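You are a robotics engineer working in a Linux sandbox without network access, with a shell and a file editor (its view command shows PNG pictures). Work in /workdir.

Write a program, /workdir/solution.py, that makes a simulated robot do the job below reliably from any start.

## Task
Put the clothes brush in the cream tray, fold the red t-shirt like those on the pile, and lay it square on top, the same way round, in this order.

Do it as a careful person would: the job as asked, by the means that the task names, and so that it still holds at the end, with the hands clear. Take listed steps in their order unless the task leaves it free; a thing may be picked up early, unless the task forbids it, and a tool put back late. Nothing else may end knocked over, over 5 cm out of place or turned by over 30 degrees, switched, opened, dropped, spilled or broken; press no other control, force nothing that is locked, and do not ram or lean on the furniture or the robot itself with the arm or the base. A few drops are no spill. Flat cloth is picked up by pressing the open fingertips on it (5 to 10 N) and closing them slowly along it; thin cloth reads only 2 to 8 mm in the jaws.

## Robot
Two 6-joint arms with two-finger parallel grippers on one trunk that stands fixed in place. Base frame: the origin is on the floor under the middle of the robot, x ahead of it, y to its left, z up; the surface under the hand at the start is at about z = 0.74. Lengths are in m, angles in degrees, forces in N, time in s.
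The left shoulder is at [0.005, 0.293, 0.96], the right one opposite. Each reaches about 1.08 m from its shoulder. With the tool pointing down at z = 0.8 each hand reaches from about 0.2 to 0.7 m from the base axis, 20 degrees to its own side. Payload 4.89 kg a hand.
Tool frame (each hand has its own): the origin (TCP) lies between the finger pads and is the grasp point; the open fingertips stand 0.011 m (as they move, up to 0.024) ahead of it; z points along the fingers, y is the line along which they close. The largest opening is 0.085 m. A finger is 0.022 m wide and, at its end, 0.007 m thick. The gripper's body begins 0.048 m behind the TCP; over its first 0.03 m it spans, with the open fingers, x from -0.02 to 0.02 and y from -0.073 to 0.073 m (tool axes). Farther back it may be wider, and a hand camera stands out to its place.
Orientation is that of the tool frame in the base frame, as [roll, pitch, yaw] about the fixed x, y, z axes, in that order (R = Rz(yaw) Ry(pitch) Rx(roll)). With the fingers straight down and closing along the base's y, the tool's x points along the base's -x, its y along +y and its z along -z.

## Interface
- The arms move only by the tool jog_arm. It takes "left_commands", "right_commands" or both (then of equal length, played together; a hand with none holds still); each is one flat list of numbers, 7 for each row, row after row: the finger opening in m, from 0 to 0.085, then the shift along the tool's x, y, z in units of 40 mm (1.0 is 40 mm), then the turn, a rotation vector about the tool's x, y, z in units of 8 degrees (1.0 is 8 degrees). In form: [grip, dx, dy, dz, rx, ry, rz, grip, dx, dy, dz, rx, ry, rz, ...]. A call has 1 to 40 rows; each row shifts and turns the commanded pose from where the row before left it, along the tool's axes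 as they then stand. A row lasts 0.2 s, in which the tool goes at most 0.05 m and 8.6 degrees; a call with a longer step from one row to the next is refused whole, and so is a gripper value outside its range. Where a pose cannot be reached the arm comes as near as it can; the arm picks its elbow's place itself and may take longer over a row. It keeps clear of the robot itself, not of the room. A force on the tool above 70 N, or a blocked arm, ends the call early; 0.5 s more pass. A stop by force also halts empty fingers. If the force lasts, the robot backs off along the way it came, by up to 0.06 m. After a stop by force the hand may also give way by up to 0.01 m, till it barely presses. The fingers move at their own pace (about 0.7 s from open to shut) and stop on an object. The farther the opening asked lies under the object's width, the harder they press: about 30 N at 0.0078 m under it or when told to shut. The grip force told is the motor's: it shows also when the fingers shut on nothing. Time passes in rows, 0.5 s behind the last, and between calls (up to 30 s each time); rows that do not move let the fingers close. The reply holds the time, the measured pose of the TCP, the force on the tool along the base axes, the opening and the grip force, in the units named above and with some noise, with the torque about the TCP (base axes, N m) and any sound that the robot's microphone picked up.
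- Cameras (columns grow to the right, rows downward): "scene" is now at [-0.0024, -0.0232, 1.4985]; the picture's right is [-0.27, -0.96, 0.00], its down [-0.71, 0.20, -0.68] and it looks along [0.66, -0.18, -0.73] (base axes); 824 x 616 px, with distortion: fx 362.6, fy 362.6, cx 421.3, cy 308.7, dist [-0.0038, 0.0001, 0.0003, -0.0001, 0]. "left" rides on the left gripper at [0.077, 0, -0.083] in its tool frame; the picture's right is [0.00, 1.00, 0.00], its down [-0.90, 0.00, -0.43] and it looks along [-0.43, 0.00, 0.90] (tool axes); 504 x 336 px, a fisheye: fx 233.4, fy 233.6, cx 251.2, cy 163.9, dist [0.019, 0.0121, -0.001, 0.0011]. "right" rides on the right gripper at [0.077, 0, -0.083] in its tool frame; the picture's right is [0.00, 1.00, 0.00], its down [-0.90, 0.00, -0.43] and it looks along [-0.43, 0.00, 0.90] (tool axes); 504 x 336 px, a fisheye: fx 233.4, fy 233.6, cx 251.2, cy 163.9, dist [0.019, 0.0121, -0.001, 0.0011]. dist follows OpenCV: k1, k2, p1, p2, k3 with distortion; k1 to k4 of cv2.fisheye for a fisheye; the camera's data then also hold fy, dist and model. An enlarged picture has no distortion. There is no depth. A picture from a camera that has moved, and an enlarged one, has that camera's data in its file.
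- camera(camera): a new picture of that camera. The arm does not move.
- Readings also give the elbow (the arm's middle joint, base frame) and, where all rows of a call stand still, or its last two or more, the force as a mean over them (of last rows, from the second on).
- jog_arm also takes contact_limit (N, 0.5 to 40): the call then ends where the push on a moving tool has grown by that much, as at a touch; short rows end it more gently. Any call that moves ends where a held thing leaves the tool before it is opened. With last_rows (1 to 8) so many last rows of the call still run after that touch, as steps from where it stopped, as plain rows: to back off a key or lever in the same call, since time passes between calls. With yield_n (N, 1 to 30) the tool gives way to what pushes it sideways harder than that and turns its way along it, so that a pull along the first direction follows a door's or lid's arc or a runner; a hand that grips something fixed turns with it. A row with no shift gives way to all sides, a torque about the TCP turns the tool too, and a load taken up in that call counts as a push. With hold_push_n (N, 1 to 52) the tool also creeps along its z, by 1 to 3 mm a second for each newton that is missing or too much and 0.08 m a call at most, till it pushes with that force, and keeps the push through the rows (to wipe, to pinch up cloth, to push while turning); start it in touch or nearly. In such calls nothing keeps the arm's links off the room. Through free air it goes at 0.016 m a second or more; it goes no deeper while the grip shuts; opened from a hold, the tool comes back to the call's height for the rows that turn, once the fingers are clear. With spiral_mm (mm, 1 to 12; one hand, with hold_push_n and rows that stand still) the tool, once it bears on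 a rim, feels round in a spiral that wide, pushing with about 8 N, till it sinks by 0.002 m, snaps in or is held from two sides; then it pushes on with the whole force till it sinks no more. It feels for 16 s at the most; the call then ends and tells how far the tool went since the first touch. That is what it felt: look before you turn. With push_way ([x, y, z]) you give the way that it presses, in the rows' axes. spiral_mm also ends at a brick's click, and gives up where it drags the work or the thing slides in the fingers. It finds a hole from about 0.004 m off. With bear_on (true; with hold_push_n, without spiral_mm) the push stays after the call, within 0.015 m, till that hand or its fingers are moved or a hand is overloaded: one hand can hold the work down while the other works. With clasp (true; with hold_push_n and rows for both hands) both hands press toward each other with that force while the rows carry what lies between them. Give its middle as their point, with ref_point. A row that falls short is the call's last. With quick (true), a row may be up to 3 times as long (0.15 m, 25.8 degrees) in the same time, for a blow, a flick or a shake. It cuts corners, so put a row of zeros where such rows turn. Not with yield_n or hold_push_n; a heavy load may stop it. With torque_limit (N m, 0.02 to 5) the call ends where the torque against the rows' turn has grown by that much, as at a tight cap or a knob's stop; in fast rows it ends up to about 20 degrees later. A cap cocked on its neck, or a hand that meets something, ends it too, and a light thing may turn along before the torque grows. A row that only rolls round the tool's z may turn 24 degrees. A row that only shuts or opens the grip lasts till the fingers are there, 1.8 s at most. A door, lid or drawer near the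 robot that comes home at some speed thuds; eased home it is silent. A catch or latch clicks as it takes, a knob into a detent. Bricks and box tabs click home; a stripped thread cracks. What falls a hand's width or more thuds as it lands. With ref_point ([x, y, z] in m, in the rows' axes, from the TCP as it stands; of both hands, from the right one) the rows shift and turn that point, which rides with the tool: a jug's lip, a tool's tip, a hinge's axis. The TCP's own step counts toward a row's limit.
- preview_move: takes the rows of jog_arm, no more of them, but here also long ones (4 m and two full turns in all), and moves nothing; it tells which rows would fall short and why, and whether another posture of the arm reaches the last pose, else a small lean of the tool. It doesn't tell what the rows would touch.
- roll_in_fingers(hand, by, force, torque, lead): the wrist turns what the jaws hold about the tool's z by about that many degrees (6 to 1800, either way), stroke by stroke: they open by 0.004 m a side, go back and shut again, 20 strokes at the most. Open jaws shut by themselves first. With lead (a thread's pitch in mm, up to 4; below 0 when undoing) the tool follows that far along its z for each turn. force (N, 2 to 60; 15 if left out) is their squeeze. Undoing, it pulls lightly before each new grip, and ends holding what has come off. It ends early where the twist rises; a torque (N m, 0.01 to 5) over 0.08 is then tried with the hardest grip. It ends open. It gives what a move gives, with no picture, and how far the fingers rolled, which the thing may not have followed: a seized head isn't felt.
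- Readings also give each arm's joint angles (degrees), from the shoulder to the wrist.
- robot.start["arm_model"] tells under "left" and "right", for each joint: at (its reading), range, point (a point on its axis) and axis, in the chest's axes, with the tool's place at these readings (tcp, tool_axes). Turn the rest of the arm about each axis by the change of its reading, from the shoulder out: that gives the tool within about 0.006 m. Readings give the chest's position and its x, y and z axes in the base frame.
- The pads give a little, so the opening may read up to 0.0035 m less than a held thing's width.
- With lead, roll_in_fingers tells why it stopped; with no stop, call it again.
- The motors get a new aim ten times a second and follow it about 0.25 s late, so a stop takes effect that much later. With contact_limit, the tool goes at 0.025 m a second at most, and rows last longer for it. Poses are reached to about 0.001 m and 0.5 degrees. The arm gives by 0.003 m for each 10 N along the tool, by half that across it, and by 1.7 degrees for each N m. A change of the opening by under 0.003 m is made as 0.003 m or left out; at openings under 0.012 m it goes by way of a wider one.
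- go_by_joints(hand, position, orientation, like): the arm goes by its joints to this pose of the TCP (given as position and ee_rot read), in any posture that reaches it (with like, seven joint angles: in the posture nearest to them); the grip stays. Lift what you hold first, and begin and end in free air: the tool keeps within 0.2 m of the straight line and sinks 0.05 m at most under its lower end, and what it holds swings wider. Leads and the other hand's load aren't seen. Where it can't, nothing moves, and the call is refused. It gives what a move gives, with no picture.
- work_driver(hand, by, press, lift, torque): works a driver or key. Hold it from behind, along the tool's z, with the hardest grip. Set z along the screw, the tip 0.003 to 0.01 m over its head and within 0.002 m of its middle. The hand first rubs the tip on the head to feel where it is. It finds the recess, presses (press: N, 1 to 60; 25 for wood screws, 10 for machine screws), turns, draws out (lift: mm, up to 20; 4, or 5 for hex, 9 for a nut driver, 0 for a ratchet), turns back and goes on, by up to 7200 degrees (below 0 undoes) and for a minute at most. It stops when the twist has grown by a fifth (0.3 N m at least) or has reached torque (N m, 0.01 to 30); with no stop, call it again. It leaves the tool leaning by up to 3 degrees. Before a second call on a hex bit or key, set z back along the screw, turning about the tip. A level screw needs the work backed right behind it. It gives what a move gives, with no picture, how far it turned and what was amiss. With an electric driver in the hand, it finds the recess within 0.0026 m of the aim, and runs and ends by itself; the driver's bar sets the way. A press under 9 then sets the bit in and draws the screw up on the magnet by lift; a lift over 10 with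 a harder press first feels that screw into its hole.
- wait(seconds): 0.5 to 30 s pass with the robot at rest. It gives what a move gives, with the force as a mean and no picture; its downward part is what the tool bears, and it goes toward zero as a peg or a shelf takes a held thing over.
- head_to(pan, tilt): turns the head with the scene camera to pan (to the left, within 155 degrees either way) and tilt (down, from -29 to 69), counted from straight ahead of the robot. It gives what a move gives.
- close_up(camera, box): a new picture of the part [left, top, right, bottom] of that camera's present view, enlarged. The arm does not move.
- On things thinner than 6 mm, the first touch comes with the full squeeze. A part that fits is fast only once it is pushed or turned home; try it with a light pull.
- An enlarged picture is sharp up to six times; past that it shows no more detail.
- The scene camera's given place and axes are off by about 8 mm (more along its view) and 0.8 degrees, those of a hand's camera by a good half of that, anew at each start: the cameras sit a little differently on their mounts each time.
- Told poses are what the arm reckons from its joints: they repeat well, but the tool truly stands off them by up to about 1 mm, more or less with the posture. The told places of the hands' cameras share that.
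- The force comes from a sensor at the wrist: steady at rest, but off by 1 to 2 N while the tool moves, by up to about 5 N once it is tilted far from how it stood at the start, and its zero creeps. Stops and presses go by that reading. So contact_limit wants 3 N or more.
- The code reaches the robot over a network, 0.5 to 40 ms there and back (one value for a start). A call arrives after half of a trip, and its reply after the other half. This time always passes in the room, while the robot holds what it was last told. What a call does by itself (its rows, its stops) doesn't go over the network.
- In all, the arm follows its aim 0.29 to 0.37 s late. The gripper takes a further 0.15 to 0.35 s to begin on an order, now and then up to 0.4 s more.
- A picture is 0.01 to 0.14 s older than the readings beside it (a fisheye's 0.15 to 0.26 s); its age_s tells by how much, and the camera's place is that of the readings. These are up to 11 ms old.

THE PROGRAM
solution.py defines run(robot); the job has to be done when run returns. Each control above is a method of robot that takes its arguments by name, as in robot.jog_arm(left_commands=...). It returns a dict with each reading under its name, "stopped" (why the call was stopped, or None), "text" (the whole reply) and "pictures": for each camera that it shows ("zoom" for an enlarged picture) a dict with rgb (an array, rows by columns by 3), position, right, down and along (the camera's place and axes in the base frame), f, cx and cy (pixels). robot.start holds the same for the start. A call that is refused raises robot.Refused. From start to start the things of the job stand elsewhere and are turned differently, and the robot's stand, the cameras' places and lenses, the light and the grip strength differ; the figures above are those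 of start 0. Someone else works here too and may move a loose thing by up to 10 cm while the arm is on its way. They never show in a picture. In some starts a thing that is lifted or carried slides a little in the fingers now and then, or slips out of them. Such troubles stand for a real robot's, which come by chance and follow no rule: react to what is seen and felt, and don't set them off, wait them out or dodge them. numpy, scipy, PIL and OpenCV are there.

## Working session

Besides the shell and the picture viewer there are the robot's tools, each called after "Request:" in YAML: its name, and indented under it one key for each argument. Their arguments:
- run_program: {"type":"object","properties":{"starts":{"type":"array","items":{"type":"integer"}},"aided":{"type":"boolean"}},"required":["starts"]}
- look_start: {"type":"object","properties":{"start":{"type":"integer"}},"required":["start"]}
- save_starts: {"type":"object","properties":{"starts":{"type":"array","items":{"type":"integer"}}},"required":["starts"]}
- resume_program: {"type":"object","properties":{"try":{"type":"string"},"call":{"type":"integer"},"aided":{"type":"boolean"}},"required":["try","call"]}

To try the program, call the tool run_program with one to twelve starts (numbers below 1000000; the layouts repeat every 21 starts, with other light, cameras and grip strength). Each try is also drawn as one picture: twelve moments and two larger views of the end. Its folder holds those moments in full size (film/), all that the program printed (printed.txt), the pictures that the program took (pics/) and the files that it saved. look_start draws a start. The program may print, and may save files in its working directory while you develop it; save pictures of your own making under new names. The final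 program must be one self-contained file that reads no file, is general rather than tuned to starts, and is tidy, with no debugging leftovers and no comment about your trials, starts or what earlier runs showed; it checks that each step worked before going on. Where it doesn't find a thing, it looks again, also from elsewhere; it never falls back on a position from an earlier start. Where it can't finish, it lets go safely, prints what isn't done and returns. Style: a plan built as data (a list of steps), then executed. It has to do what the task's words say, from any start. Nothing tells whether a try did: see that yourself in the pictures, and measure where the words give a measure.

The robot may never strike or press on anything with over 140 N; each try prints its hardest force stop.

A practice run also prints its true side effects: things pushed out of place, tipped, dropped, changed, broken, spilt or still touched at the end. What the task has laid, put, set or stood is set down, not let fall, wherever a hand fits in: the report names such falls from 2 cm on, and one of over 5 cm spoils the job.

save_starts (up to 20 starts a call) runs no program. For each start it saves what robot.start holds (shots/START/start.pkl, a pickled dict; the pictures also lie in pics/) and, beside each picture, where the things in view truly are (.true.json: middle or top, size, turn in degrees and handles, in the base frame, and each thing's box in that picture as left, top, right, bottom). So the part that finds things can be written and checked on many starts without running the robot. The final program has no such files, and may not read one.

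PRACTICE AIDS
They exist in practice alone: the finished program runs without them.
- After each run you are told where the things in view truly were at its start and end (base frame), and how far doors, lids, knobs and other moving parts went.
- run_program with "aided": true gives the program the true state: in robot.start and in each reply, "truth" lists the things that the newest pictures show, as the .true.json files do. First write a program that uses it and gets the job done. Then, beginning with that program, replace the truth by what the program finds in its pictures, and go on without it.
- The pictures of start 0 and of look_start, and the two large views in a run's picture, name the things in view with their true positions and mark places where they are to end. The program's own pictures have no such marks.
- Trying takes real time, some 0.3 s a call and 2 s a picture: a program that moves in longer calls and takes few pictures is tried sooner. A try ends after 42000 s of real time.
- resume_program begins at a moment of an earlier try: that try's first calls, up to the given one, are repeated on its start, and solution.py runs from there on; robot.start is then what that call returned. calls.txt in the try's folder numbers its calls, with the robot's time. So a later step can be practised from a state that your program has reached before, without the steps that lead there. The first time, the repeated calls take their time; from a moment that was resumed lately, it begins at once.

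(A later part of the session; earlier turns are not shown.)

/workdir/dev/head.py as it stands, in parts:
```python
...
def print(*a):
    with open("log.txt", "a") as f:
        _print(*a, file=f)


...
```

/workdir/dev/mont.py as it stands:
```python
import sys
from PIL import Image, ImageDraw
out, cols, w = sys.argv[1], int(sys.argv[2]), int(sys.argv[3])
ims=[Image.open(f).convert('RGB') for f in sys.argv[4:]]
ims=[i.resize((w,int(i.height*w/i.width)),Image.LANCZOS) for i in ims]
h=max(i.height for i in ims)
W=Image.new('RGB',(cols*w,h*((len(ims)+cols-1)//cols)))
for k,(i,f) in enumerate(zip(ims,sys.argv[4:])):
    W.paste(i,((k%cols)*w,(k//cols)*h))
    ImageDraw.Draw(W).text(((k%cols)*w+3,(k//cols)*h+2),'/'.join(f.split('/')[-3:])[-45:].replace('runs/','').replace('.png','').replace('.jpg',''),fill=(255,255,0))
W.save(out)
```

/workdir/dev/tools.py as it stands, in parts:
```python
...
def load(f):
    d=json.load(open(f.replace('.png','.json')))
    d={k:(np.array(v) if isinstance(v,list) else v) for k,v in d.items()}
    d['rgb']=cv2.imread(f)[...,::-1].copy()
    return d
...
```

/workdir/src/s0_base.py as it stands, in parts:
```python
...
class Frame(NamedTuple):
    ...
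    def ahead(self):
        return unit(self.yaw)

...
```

View /tmp/m.png

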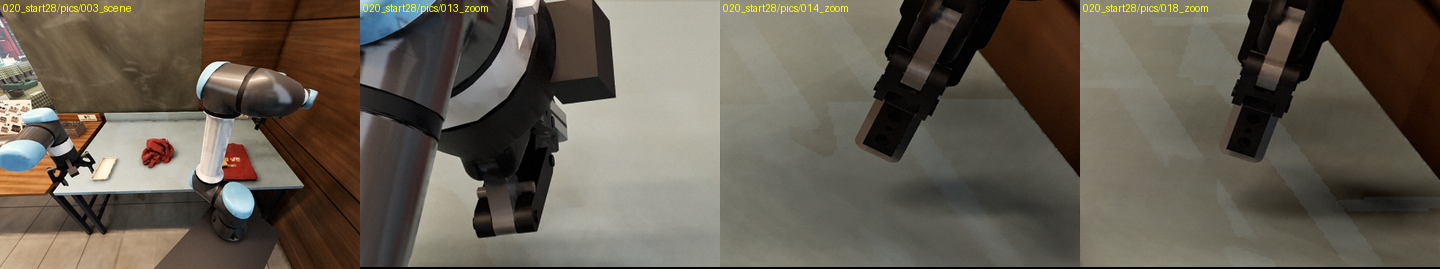

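```bash
cd /workdir
python3 dev/mont.py /tmp/m.png 3 500 data/018/{091,105,114,123,126}_zoom.png $(ls runs/018_start19/pics/*_right.png | tail -1); cat dev/e14.py; ls runs/018_start19/pics | grep png | tr '\n' ' '
```

```text
def tell(robot):
    t = truth(robot.camera(camera="scene"), "red t-shirt")
    print("    ", t and {k: t[k] for k in t if k in ("own_corners", "corners", "neck", "lies_open", "top_z")})


def park(arms, c):
    arms.move({h: arms.aim[h].shifted([0, SIDE[h] * 0.05, 0.06]) for h in HANDS},
              {"left": Pose([0.45, max(0.55, c[1] + 0.55), 1.05], 0, UPRIGHT), "right": Pose([0.4, min(-0.45, max(-0.8, c[1] - 0.5)), 1.1], 0, UPRIGHT)})


def fit_half(S, f):
    for _ in range(2):
        xs = np.linspace(-0.15, 0.15, 16)
        ys = 0.1 - S.extent(f.world([(0.1, x) for x in xs]), -f.ahead)
        k = np.polyfit(xs, ys, 1)
        f = f.moved(k[1], 0, -np.degrees(np.arctan(k[0])))
        w = [np.median(S.extent(f.world([(y, 0) for y in (0.03, 0.045, 0.06, 0.075)]), s * f.left)) for s in (1, -1)]
        f = f.moved(0, (w[0] - w[1]) / 2)
    xs = np.arange(0.2, -0.201, -0.025)
    print("half", f, "width %.3f" % sum(w), "top", S.extent(f.world([(0, x) for x in xs]), f.ahead))
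    return f


def run(robot):
    arms, eyes = Arms(robot), Eyes(robot)
    eyes.mount = np.array([0.0032, 0.0041, -0.0034, -0.0011, 0.0006, -0.0191])
    pile = Frame(np.array([0.608, -0.449]), -2.5)
    f = Frame(np.array([0.522, 0.07]), -1.5)
    pinch(arms, {h: (f.world([0.343, SIDE[h] * 0.212]), f.yaw) for h in HANDS}, thickness=0.004, opening=0.045)
    hold = lambda f, y, z, t=0: {h: Pose(f.at(y, SIDE[h] * 0.205, z), f.yaw, t * f.ahead) for h in HANDS}
    g = Frame(np.array([0.46, 0.06]), -2.0)
    arms.move(hold(f, 0.31, 0.1), hold(f, 0.2, 0.25), hold(f, 0.1, 0.38), hold(g, 0.44, 0.42), step=0.04)
    show(arms, "hang"); tell(robot)
    arms.move(hold(g, 0.28, 0.28, 10), hold(g, 0.12, 0.14, 25), hold(g, 0.02, 0.035, 38), step=0.035)
    let_go(arms)
    park(arms, g.origin); tell(robot)
    pic = eyes.close_up(above(g.moved(0.18, 0).box([0.55, 0.85]), 0))
    g = fit_half(Silhouette(pic, g.origin, blind=pic.cover(pile.box([0.372, 0.286], 0.03), 0.05)), g)
    ys = {"left": 0.03, "right": 0.275}
    pinch(arms, {h: (g.world([ys[h], 0.143]), g.yaw) for h in HANDS}, thickness=0.004, firmness=2)
    p = pile.moved(-0.186, 0)
    hold = lambda f, a, z, t=0: {h: Pose(f.at(ys[h], a, z), f.yaw, -t * f.left) for h in HANDS}
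    arms.move(hold(g, 0.14, 0.12), hold(g, 0.05, 0.3), hold(g, -0.08, 0.5), hold(g, -0.1, 0.59), step=0.04)
    show(arms, "hang3"); tell(robot)
    eyes.close_up([g.at(y, a, z) for y in (-0.05, 0.45) for a in (-0.3, 0.1) for z in (0, 0.6)])
    top = 0.039
    arms.move(hold(p, 0.2, 0.56), hold(p, -0.01, top + 0.39, 20), hold(p, -0.14, top + 0.33, 30), step=0.03)
    show(arms, "turn"); tell(robot)
    arms.move(hold(p, -0.12, top + 0.27, 30), hold(p, -0.05, top + 0.18, 30), step=0.025)
    show(arms, "back"); tell(robot)
    arms.move(hold(p, 0.02, top + 0.1, 35), hold(p, 0.08, top + 0.055, 45), hold(p, 0.143, top + 0.036, 50), step=0.025)
    show(arms, "laid"); tell(robot)
    let_go(arms, opening=0.025)
    arms.move({"left": Pose([0.45, 0.5, 1.05], 0, UPRIGHT), "right": Pose(pile.at(0.1, 0.1, 0.25))}, {"right": Pose(pile.at(0.05, 0, 0.36), pile.yaw, -20 * pile.ahead, 0.085)})
    robot.close_up(camera="right", box=[100, 10, 404, 260])
    arms.move({"right": Pose([0.4, -0.8, 1.15], 0, UPRIGHT)})
    tell(robot)
    eyes.close_up(above(pile.box([0.372, 0.286], 0.08), 0.03))
    show(arms, "end")
091_zoom.png 092_scene.png 099_scene.png 104_scene.png 105_zoom.png 113_scene.png 114_zoom.png 116_scene.png 118_scene.png 120_scene.png 123_zoom.png 125_scene.png 126_zoom.png ls: cannot access 'runs/018_start19/pics/*_right.png': No such file or directory
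```

View /tmp/m.png

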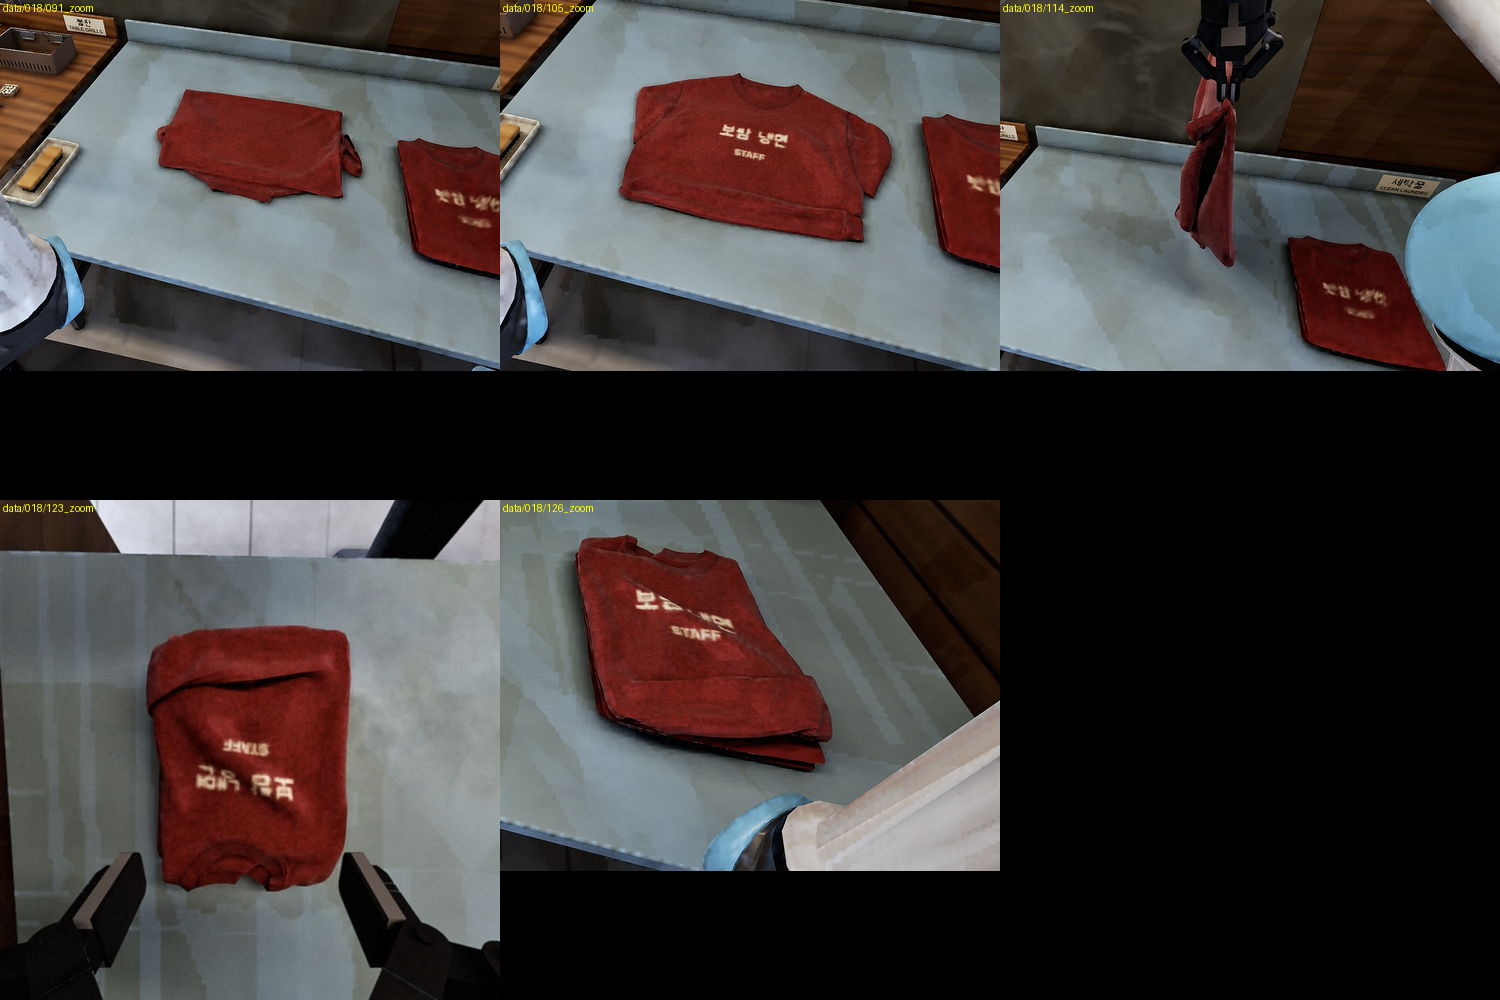

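```bash
cd /workdir && python3 -c "
import json
for t in json.load(open('shots/8/pics/000_scene.true.json'))['things']:
    if 't-shirt' in t['name']: print(t)
" | cut -c1-900; ls runs/013_start8 runs/010_start8; cat runs/013_start8/log.txt 2>/dev/null | cut -c1-330 | head -30; grep -n "def stretch" -A16 dev/lib*.py | cut -c1-200; sed -n 1,14p dev/e7.py; cat runs/018_start19/log.txt | cut -c1-420 | tail -16
```

```text
{'name': 'red t-shirt', 'centre': [0.704, 0.03, 0.781], 'corners': [[0.73, 0.147, 0.747], [0.574, 0.096, 0.753], [0.671, -0.079, 0.769], [0.843, 0.004, 0.742]], 'top_z': 0.881, 'own_corners': [[0.578, 0.097, 0.742], [0.707, 0.048, 0.741], [0.606, -0.031, 0.743], [0.649, 0.12, 0.741]], 'lies_open': 0.13, 'neck': [0.841, -0.003, 0.749], 'box': [375, 263, 470, 350]}
{'name': 'folded red t-shirt', 'centre': [0.702, -0.436, 0.769], 'size': [0.286, 0.372, 0.02], 'yaw': -87.0, 'tilt': 0, 'foot_top_z': [0.76, 0.779], 'box': [543, 260, 700, 366]}
{'name': 'folded red t-shirt', 'centre': [0.72, -0.444, 0.749], 'size': [0.286, 0.372, 0.02], 'yaw': -89.0, 'tilt': 0, 'foot_top_z': [0.736, 0.762], 'box': [550, 292, 694, 368]}
runs/010_start8:
calls.txt
film.png
log.txt
printed.txt
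solution.py

runs/013_start8:
calls.txt
film.png
log.txt
printed.txt
solution.py
layout 8
brush held t 7.0 real 5 | l [0.45, 0.75, 1.1] F[0.1, -0.1, 0.1] o0.0852 g0.0 | r [0.658, -0.372, 0.807] F[0.0, 0.1, 0.4] o0.042 g26.6
STOPPED stopped in row 4 (right hand): the force on the tool changed by as muc 
tray gripped t 27.1 real 19 | l [0.55, 0.439, 0.771] F[0.5, -0.2, 0.2] o0.0029 g21.9 | r [0.498, -0.401, 0.999] F[0.0, 0.4, -0.2] o0.0559 g0.0
tray moved t 30.1 real 21 | l [0.536, 0.608, 0.872] F[0.1, -0.8, -0.3] o0.03 g0.1 | r [0.498, -0.401, 0.999] F[0.3, 0.4, -0.3] o0.0559 g0.1
     {'top_z': 1.508, 'own_corners': [[0.441, 0.051, 1.162], [0.536, 0.12, 1.275], [0.504, 0.105, 1.113], [0.446, 0.159, 0.985]], 'lies_open': 0.09, 'neck': [0.607, 0.048, 1.067]}
     {'top_z': 1.166, 'own_corners': [[0.641, -0.302, 0.846], [0.716, -0.212, 0.941], [0.683, -0.224, 0.748], [0.552, -0.165, 0.741]], 'lies_open': 0.13, 'neck': [0.742, -0.122, 0.742]}
hang 0.604 tip [ 0.62  -0.034]
pinch3 {'left': (-67, 0, 'z 0.0010', 4.0, 0.0053, 8.2)} [[7.4]] t 49.5
     {'top_z': 1.616, 'own_corners': [[0.496, -0.104, 1.096], [0.59, -0.061, 0.943], [0.482, -0.026, 1.089], [0.507, -0.042, 1.488]], 'lies_open': 0.1, 'neck': [0.507, 0.011, 1.391]}
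     {'top_z': 1.179, 'own_corners': [[0.535, 0.053, 0.752], [0.602, -0.041, 0.745], [0.509, 0.191, 0.742], [0.614, 0.285, 1.042]], 'lies_open': 0.19, 'neck': [0.622, 0.368, 0.973]}
hang 0.624 tip [ 0.586 -0.09 ]
pinch3 {'right': (65, 0, 'z 0.0010', 4.5, 0.0036, 7.7)} [[5.5]] t 69.4
STOPPED stopped in row 3 (left hand): the force on the tool changed by as much 
taut at 0.645 [ 0.2 -2.5 -0.9] [-0.3  2.5 -1. ] t 76.5
     {'top_z': 1.345, 'own_corners': [[0.54, -0.054, 1.131], [0.591, -0.249, 1.301], [0.561, 0.1, 0.905], [0.483, 0.33, 1.243]], 'lies_open': 0.19, 'neck': [0.449, 0.338, 1.14]}
holding {'left': 3, 'right': 1} ell 0.437
     {'top_z': 0.794, 'own_corners': [[0.769, -0.043, 0.746], [0.991, -0.187, 0.75], [0.566, 0.111, 0.75], [0.832, 0.362, 0.752]], 'lies_open': 0.52, 'neck': [0.724, 0.391, 0.742]}
parked t 89.6 real 777 | l [0.45, 0.574, 1.05] F[0.5, -0.1, -0.3] o0.06 g0.0 | r [0.481, -0.476, 1.099] F[0.3, 0.2, 0.2] o0.06 g0.0
   poses cost 12 gap 0.149
pinch3 {'left': (-86, 0, 'z 0.0012', 7.3, 0.0043, 27.0), 'right': (8, 0, 'z -0.0001', 4.0, 0.0043, 9.6)} [[7.8, 3.4], [8.1, 4.7]] t 97.8
STOPPED stopped in row 2 (right hand): the force on the tool changed by as muc 
taut at 0.651 [ 0.5 -2.4 -0.5] [ 0.1  2.7 -0.7] t 105.3
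     {'top_z': 1.359, 'own_corners': [[0.571, 0.29, 0.875], [0.579, -0.123, 0.845], [0.555, -0.237, 1.353], [0.512, 0.373, 1.344]], 'lies_open': 0.12, 'neck': [0.536, 0.042, 1.198]}
holding {'left': 3, 'right': 2} ell 0.513
     {'top_z': 0.779, 'own_corners': [[0.574, 0.301, 0.742], [0.588, -0.139, 0.753], [1.021, -0.205, 0.776], [0.96, 0.43, 0.762]], 'lies_open': 0.7, 'neck': [0.89, 0.071, 0.746]}
parked t 117.6 real 1343 | l [0.449, 0.574, 1.051] F[0.7, -0.7, 0.2] o0.0607 g0.0 | r [0.479, -0.476, 1.1] F[0.5, -0.2, 0.1] o0.06 g0.1
   poses cost 4 gap 0.310
pinch3 {'left': (2, 0, 'z 0.0000', 5.3, 0.0041, 6.3), 'right': (2, 0, 'z 0.0000', 4.1, 0.0029, 26.9)} [[6.6, 6.5]] t 124.5
     {'top_z': 1.452, 'own_corners': [[0.398, 0.276, 1.442], [0.446, -0.159, 1.446], [0.394, -0.173, 0.901], [0.355, 0.285, 0.899]], 'lies_open': 0.16, 'neck': [0.361, 0.046, 0.795]}
dev/lib1.py:128:    def stretch(self, force=3.0, most=0.85):
dev/lib1.py-129-        L, R = self.cmd["left"][0], self.cmd["right"][0]
dev/lib1.py-130-        w = np.linalg.norm(L - R)
dev/lib1.py-131-        d = (L - R) / w
dev/lib1.py-132-        e = (most - w) / 2
dev/lib1.py-133-        self.go({"left": (L + d * e,), "right": (R - d * e,)}, step=0.02, contact_limit=force)
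dev/lib1.py-134-        w = np.linalg.norm(self.pos("left") - self.pos("right"))
dev/lib1.py-135-        print("taut at %.3f" % w, self.force("left"), self.force("right"), "t", self.s["time"])
dev/lib1.py-136-        return w
dev/lib1.py-137-
dev/lib1.py-138-    def let_go(self, hands=HANDS, g=0.04):
dev/lib1.py-139-        self.go({h: (None, None, g) for h in hands}, {h: (self.cmd[h][0] - self.cmd[h][1].apply([0, 0, 0.06]),) for h in hands})
dev/lib1.py-140-
dev/lib1.py-141-
dev/lib1.py-142-class Desk:
dev/lib1.py-143-    def __init__(self, a, d):
dev/lib1.py-144-        self.a, self.d = a, d

def run(robot):
    b = Bot2(robot)
    W = World(b, robot.start)
    T = W.T
    heap = np.array(truth(b.s, "red t-shirt")["centre"])
    c = T.at(0.3, W.vc)
    b.head(np.degrees(np.arctan2(c[1], c[0])), 38)
    h = "left" if heap[1] > -0.1 else "right"
    b.fly({h: ([heap[0], heap[1], 0.95], heading(h, heap), 0.06), OTHER[h]: ([0.5, -SIDE[h] * 0.45, 1.05],)}, {h: ([heap[0], heap[1], 0.85],)})
    b.go({h: (None, None, 0.0)})
    W.regrasp(h, 0.75)
    W.hand_over(h)
    h = OTHER[h]
hang t 163.5 real 98 | l [0.908, 0.25, 1.157] y-2 t[24.0, -8.0] F[-0.8, 0.2, -1.0] o0.0042 g23.3 | r [0.891, -0.16, 1.162] y-2 t[24.0, 16.0] F[1.2, -0.2, -1.9] o0.0042 g23.0
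     {'corners': [[1.001, 0.3, 0.886], [0.873, 0.262, 0.891], [0.836, -0.154, 0.905], [0.98, -0.188, 0.906]], 'top_z': 1.153, 'own_corners': [[0.876, 0.259, 0.866], [0.83, -0.144, 0.866], [0.967, -0.168, 0.894], [0.948, 0.287, 0.879]], 'lies_open': 0.15, 'neck': [0.95, 0.033, 0.776]}
     {'corners': [[0.758, 0.335, 0.752], [0.462, 0.286, 0.753], [0.452, -0.174, 0.75], [0.7, -0.246, 0.745]], 'top_z': 0.77, 'own_corners': [[0.7, 0.265, 0.742], [0.661, -0.145, 0.741], [0.67, -0.205, 0.741], [0.73, 0.292, 0.741]], 'lies_open': 0.55, 'neck': [0.835, 0.034, 0.742]}
half Frame(origin=array([0.446, 0.062]), yaw=-1.7767158175098061) width 0.469 top [0.35  0.363 0.37  0.38  0.389 0.398 0.398 0.39  0.384 0.381 0.384 0.389
 0.391 0.372 0.361 0.348 0.336]
pinch {'left': (-2, 0, 'z 0.0045', 6.9, 0.0053, 13.3), 'right': (-2, 0, 'z -0.0005', 4.9, 0.0057, 8.3)} 182.2
hang3 t 187.3 real 276 | l [0.476, -0.04, 1.326] y-2 t[8.0, -8.0] F[-0.4, 0.2, -1.1] o0.0046 g22.8 | r [0.716, -0.047, 1.332] y-2 t[24.0, 16.0] F[-0.3, -0.8, -1.4] o0.0049 g22.7
     {'corners': [[0.857, -0.049, 1.102], [0.471, 0.008, 1.249], [0.475, -0.116, 0.954], [0.857, -0.049, 1.102]], 'top_z': 1.336, 'own_corners': [[0.694, -0.029, 1.215], [0.66, 0.003, 0.945], [0.704, -0.041, 0.826], [0.722, -0.009, 1.141]], 'lies_open': 0.1, 'neck': [0.811, -0.072, 1.165]}
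turn t 192.2 real 338 | l [0.45, -0.583, 1.102] y-2 t[23.0, -70.0] F[-0.2, 0.4, -3.3] o0.0042 g22.9 | r [0.693, -0.592, 1.11] y-2 t[-1.0, -30.0] F[0.2, 0.8, 0.3] o0.0049 g22.7
     {'corners': [[0.617, -0.348, 0.781], [0.427, -0.605, 1.083], [0.447, -0.63, 1.049], [0.797, -0.611, 0.859]], 'top_z': 1.114, 'own_corners': [[0.653, -0.591, 0.996], [0.61, -0.468, 0.801], [0.635, -0.365, 0.783], [0.677, -0.562, 0.922]], 'lies_open': 0.2, 'neck': [0.766, -0.625, 0.931]}
back t 194.5 real 370 | l [0.453, -0.491, 0.953] y-2 t[7.0, -38.0] F[0.2, 0.1, -1.5] o0.0042 g22.4 | r [0.696, -0.502, 0.96] y-2 t[-1.0, -30.0] F[-0.2, -0.2, 0.2] o0.0049 g22.7
     {'corners': [[0.616, -0.348, 0.781], [0.45, -0.463, 0.874], [0.434, -0.63, 0.803], [0.78, -0.619, 0.762]], 'top_z': 0.958, 'own_corners': [[0.659, -0.538, 0.848], [0.614, -0.473, 0.8], [0.634, -0.365, 0.783], [0.688, -0.522, 0.784]], 'lies_open': 0.21, 'neck': [0.751, -0.537, 0.781]}
laid t 198.2 real 424 | l [0.46, -0.298, 0.81] y-2 t[-2.0, -50.0] F[0.2, -0.9, -2.5] o0.0042 g22.2 | r [0.702, -0.31, 0.817] y-2 t[-2.0, -50.0] F[0.1, 0.2, 0.6] o0.0049 g22.6
     {'corners': [[0.78, -0.335, 0.787], [0.428, -0.313, 0.802], [0.44, -0.57, 0.811], [0.778, -0.586, 0.787]], 'top_z': 0.846, 'own_corners': [[0.66, -0.418, 0.789], [0.615, -0.464, 0.785], [0.635, -0.364, 0.78], [0.703, -0.487, 0.785]], 'lies_open': 0.29, 'neck': [0.783, -0.475, 0.787]}
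     {'corners': [[0.78, -0.335, 0.786], [0.426, -0.317, 0.804], [0.44, -0.571, 0.809], [0.778, -0.587, 0.786]], 'top_z': 0.845, 'own_corners': [[0.659, -0.419, 0.789], [0.615, -0.464, 0.785], [0.635, -0.364, 0.78], [0.703, -0.487, 0.785]], 'lies_open': 0.29, 'neck': [0.783, -0.475, 0.788]}
end t 208.4 real 459 | l [0.45, 0.5, 1.05] y0 t[0.0, 0.0] F[-0.1, 0.4, -0.2] o0.0247 g0.0 | r [0.403, -0.801, 1.151] y0 t[0.0, 0.0] F[0.5, 0.3, 0.5] o0.0847 g0.2
```

```bash
cd /workdir && for d in runs/013_start* runs/010_start*; do echo -n "$d: "; grep -o "^hang [0-9.]*\|^taut at [0-9.]*\|ell [0-9.]*" $d/log.txt | tr '\n' ';'; echo; done; for s in 9 14; do grep -A8 "tray moved" runs/013_start$s/log.txt | grep top_z | cut -c1-190; done
```

```text
runs/013_start1: hang 0.592;hang 0.680;taut at 0.623;ell 0.453;taut at 0.648;ell 0.517;
runs/013_start13: hang 0.592;hang 0.708;taut at 0.722;ell 0.448;taut at 0.622;ell 0.504;
runs/013_start14: hang 0.576;hang 0.784;taut at 0.742;ell 0.415;taut at 0.624;ell 0.508;
runs/013_start19: hang 0.568;hang 0.700;taut at 0.700;ell 0.407;taut at 0.628;ell 0.521;
runs/013_start8: hang 0.604;hang 0.624;taut at 0.645;ell 0.437;taut at 0.651;ell 0.513;
runs/013_start9: hang 0.572;hang 0.808;taut at 0.728;ell 0.343;taut at 0.660;ell 0.508;
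runs/010_start1: hang 0.588;hang 0.724;taut at 0.722;
runs/010_start14: hang 0.616;hang 0.716;taut at 0.675;
runs/010_start19: hang 0.608;hang 0.704;taut at 0.658;
runs/010_start3: hang 0.632;hang 0.580;taut at 0.583;
runs/010_start8: hang 0.608;hang 0.792;taut at 0.768;
runs/010_start9: hang 0.624;hang 0.664;taut at 0.676;
     {'top_z': 1.512, 'own_corners': [[0.493, 0.028, 1.145], [0.574, 0.11, 1.279], [0.561, 0.06, 1.108], [0.511, 0.124, 0.978]], 'lies_open': 0.09, 'neck': [0.667, 0.035, 1.073]}
     {'top_z': 1.127, 'own_corners': [[0.648, -0.313, 0.786], [0.728, -0.219, 0.896], [0.7, -0.21, 0.741], [0.537, -0.096, 0.741]], 'lies_open': 0.17, 'neck': [0.766, -0.118, 0.744]}
     {'top_z': 1.613, 'own_corners': [[0.617, -0.032, 1.028], [0.51, -0.159, 0.889], [0.644, -0.034, 1.055], [0.534, -0.043, 1.498]], 'lies_open': 0.1, 'neck': [0.559, -0.001, 1.409]}
     {'top_z': 1.355, 'own_corners': [[0.751, 0.33, 0.765], [0.64, 0.017, 0.742], [0.763, 0.337, 0.789], [0.666, 0.242, 1.24]], 'lies_open': 0.14, 'neck': [0.667, 0.295, 1.144]}
     {'top_z': 1.51, 'own_corners': [[0.467, 0.068, 1.159], [0.551, 0.125, 1.278], [0.531, 0.124, 1.1], [0.491, 0.153, 0.981]], 'lies_open': 0.09, 'neck': [0.625, 0.056, 1.07]}
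     {'top_z': 1.137, 'own_corners': [[0.592, -0.276, 0.815], [0.701, -0.216, 0.914], [0.634, -0.165, 0.741], [0.508, -0.115, 0.741]], 'lies_open': 0.17, 'neck': [0.713, -0.085, 0.742]}
     {'top_z': 1.606, 'own_corners': [[0.571, 0.003, 1.011], [0.553, -0.075, 0.86], [0.556, 0.052, 1.042], [0.487, 0.006, 1.489]], 'lies_open': 0.09, 'neck': [0.5, 0.014, 1.394]}
     {'top_z': 1.324, 'own_corners': [[0.689, 0.267, 0.742], [0.627, 0.019, 0.742], [0.679, 0.353, 0.754], [0.624, 0.292, 1.206]], 'lies_open': 0.2, 'neck': [0.629, 0.326, 1.11]}
```

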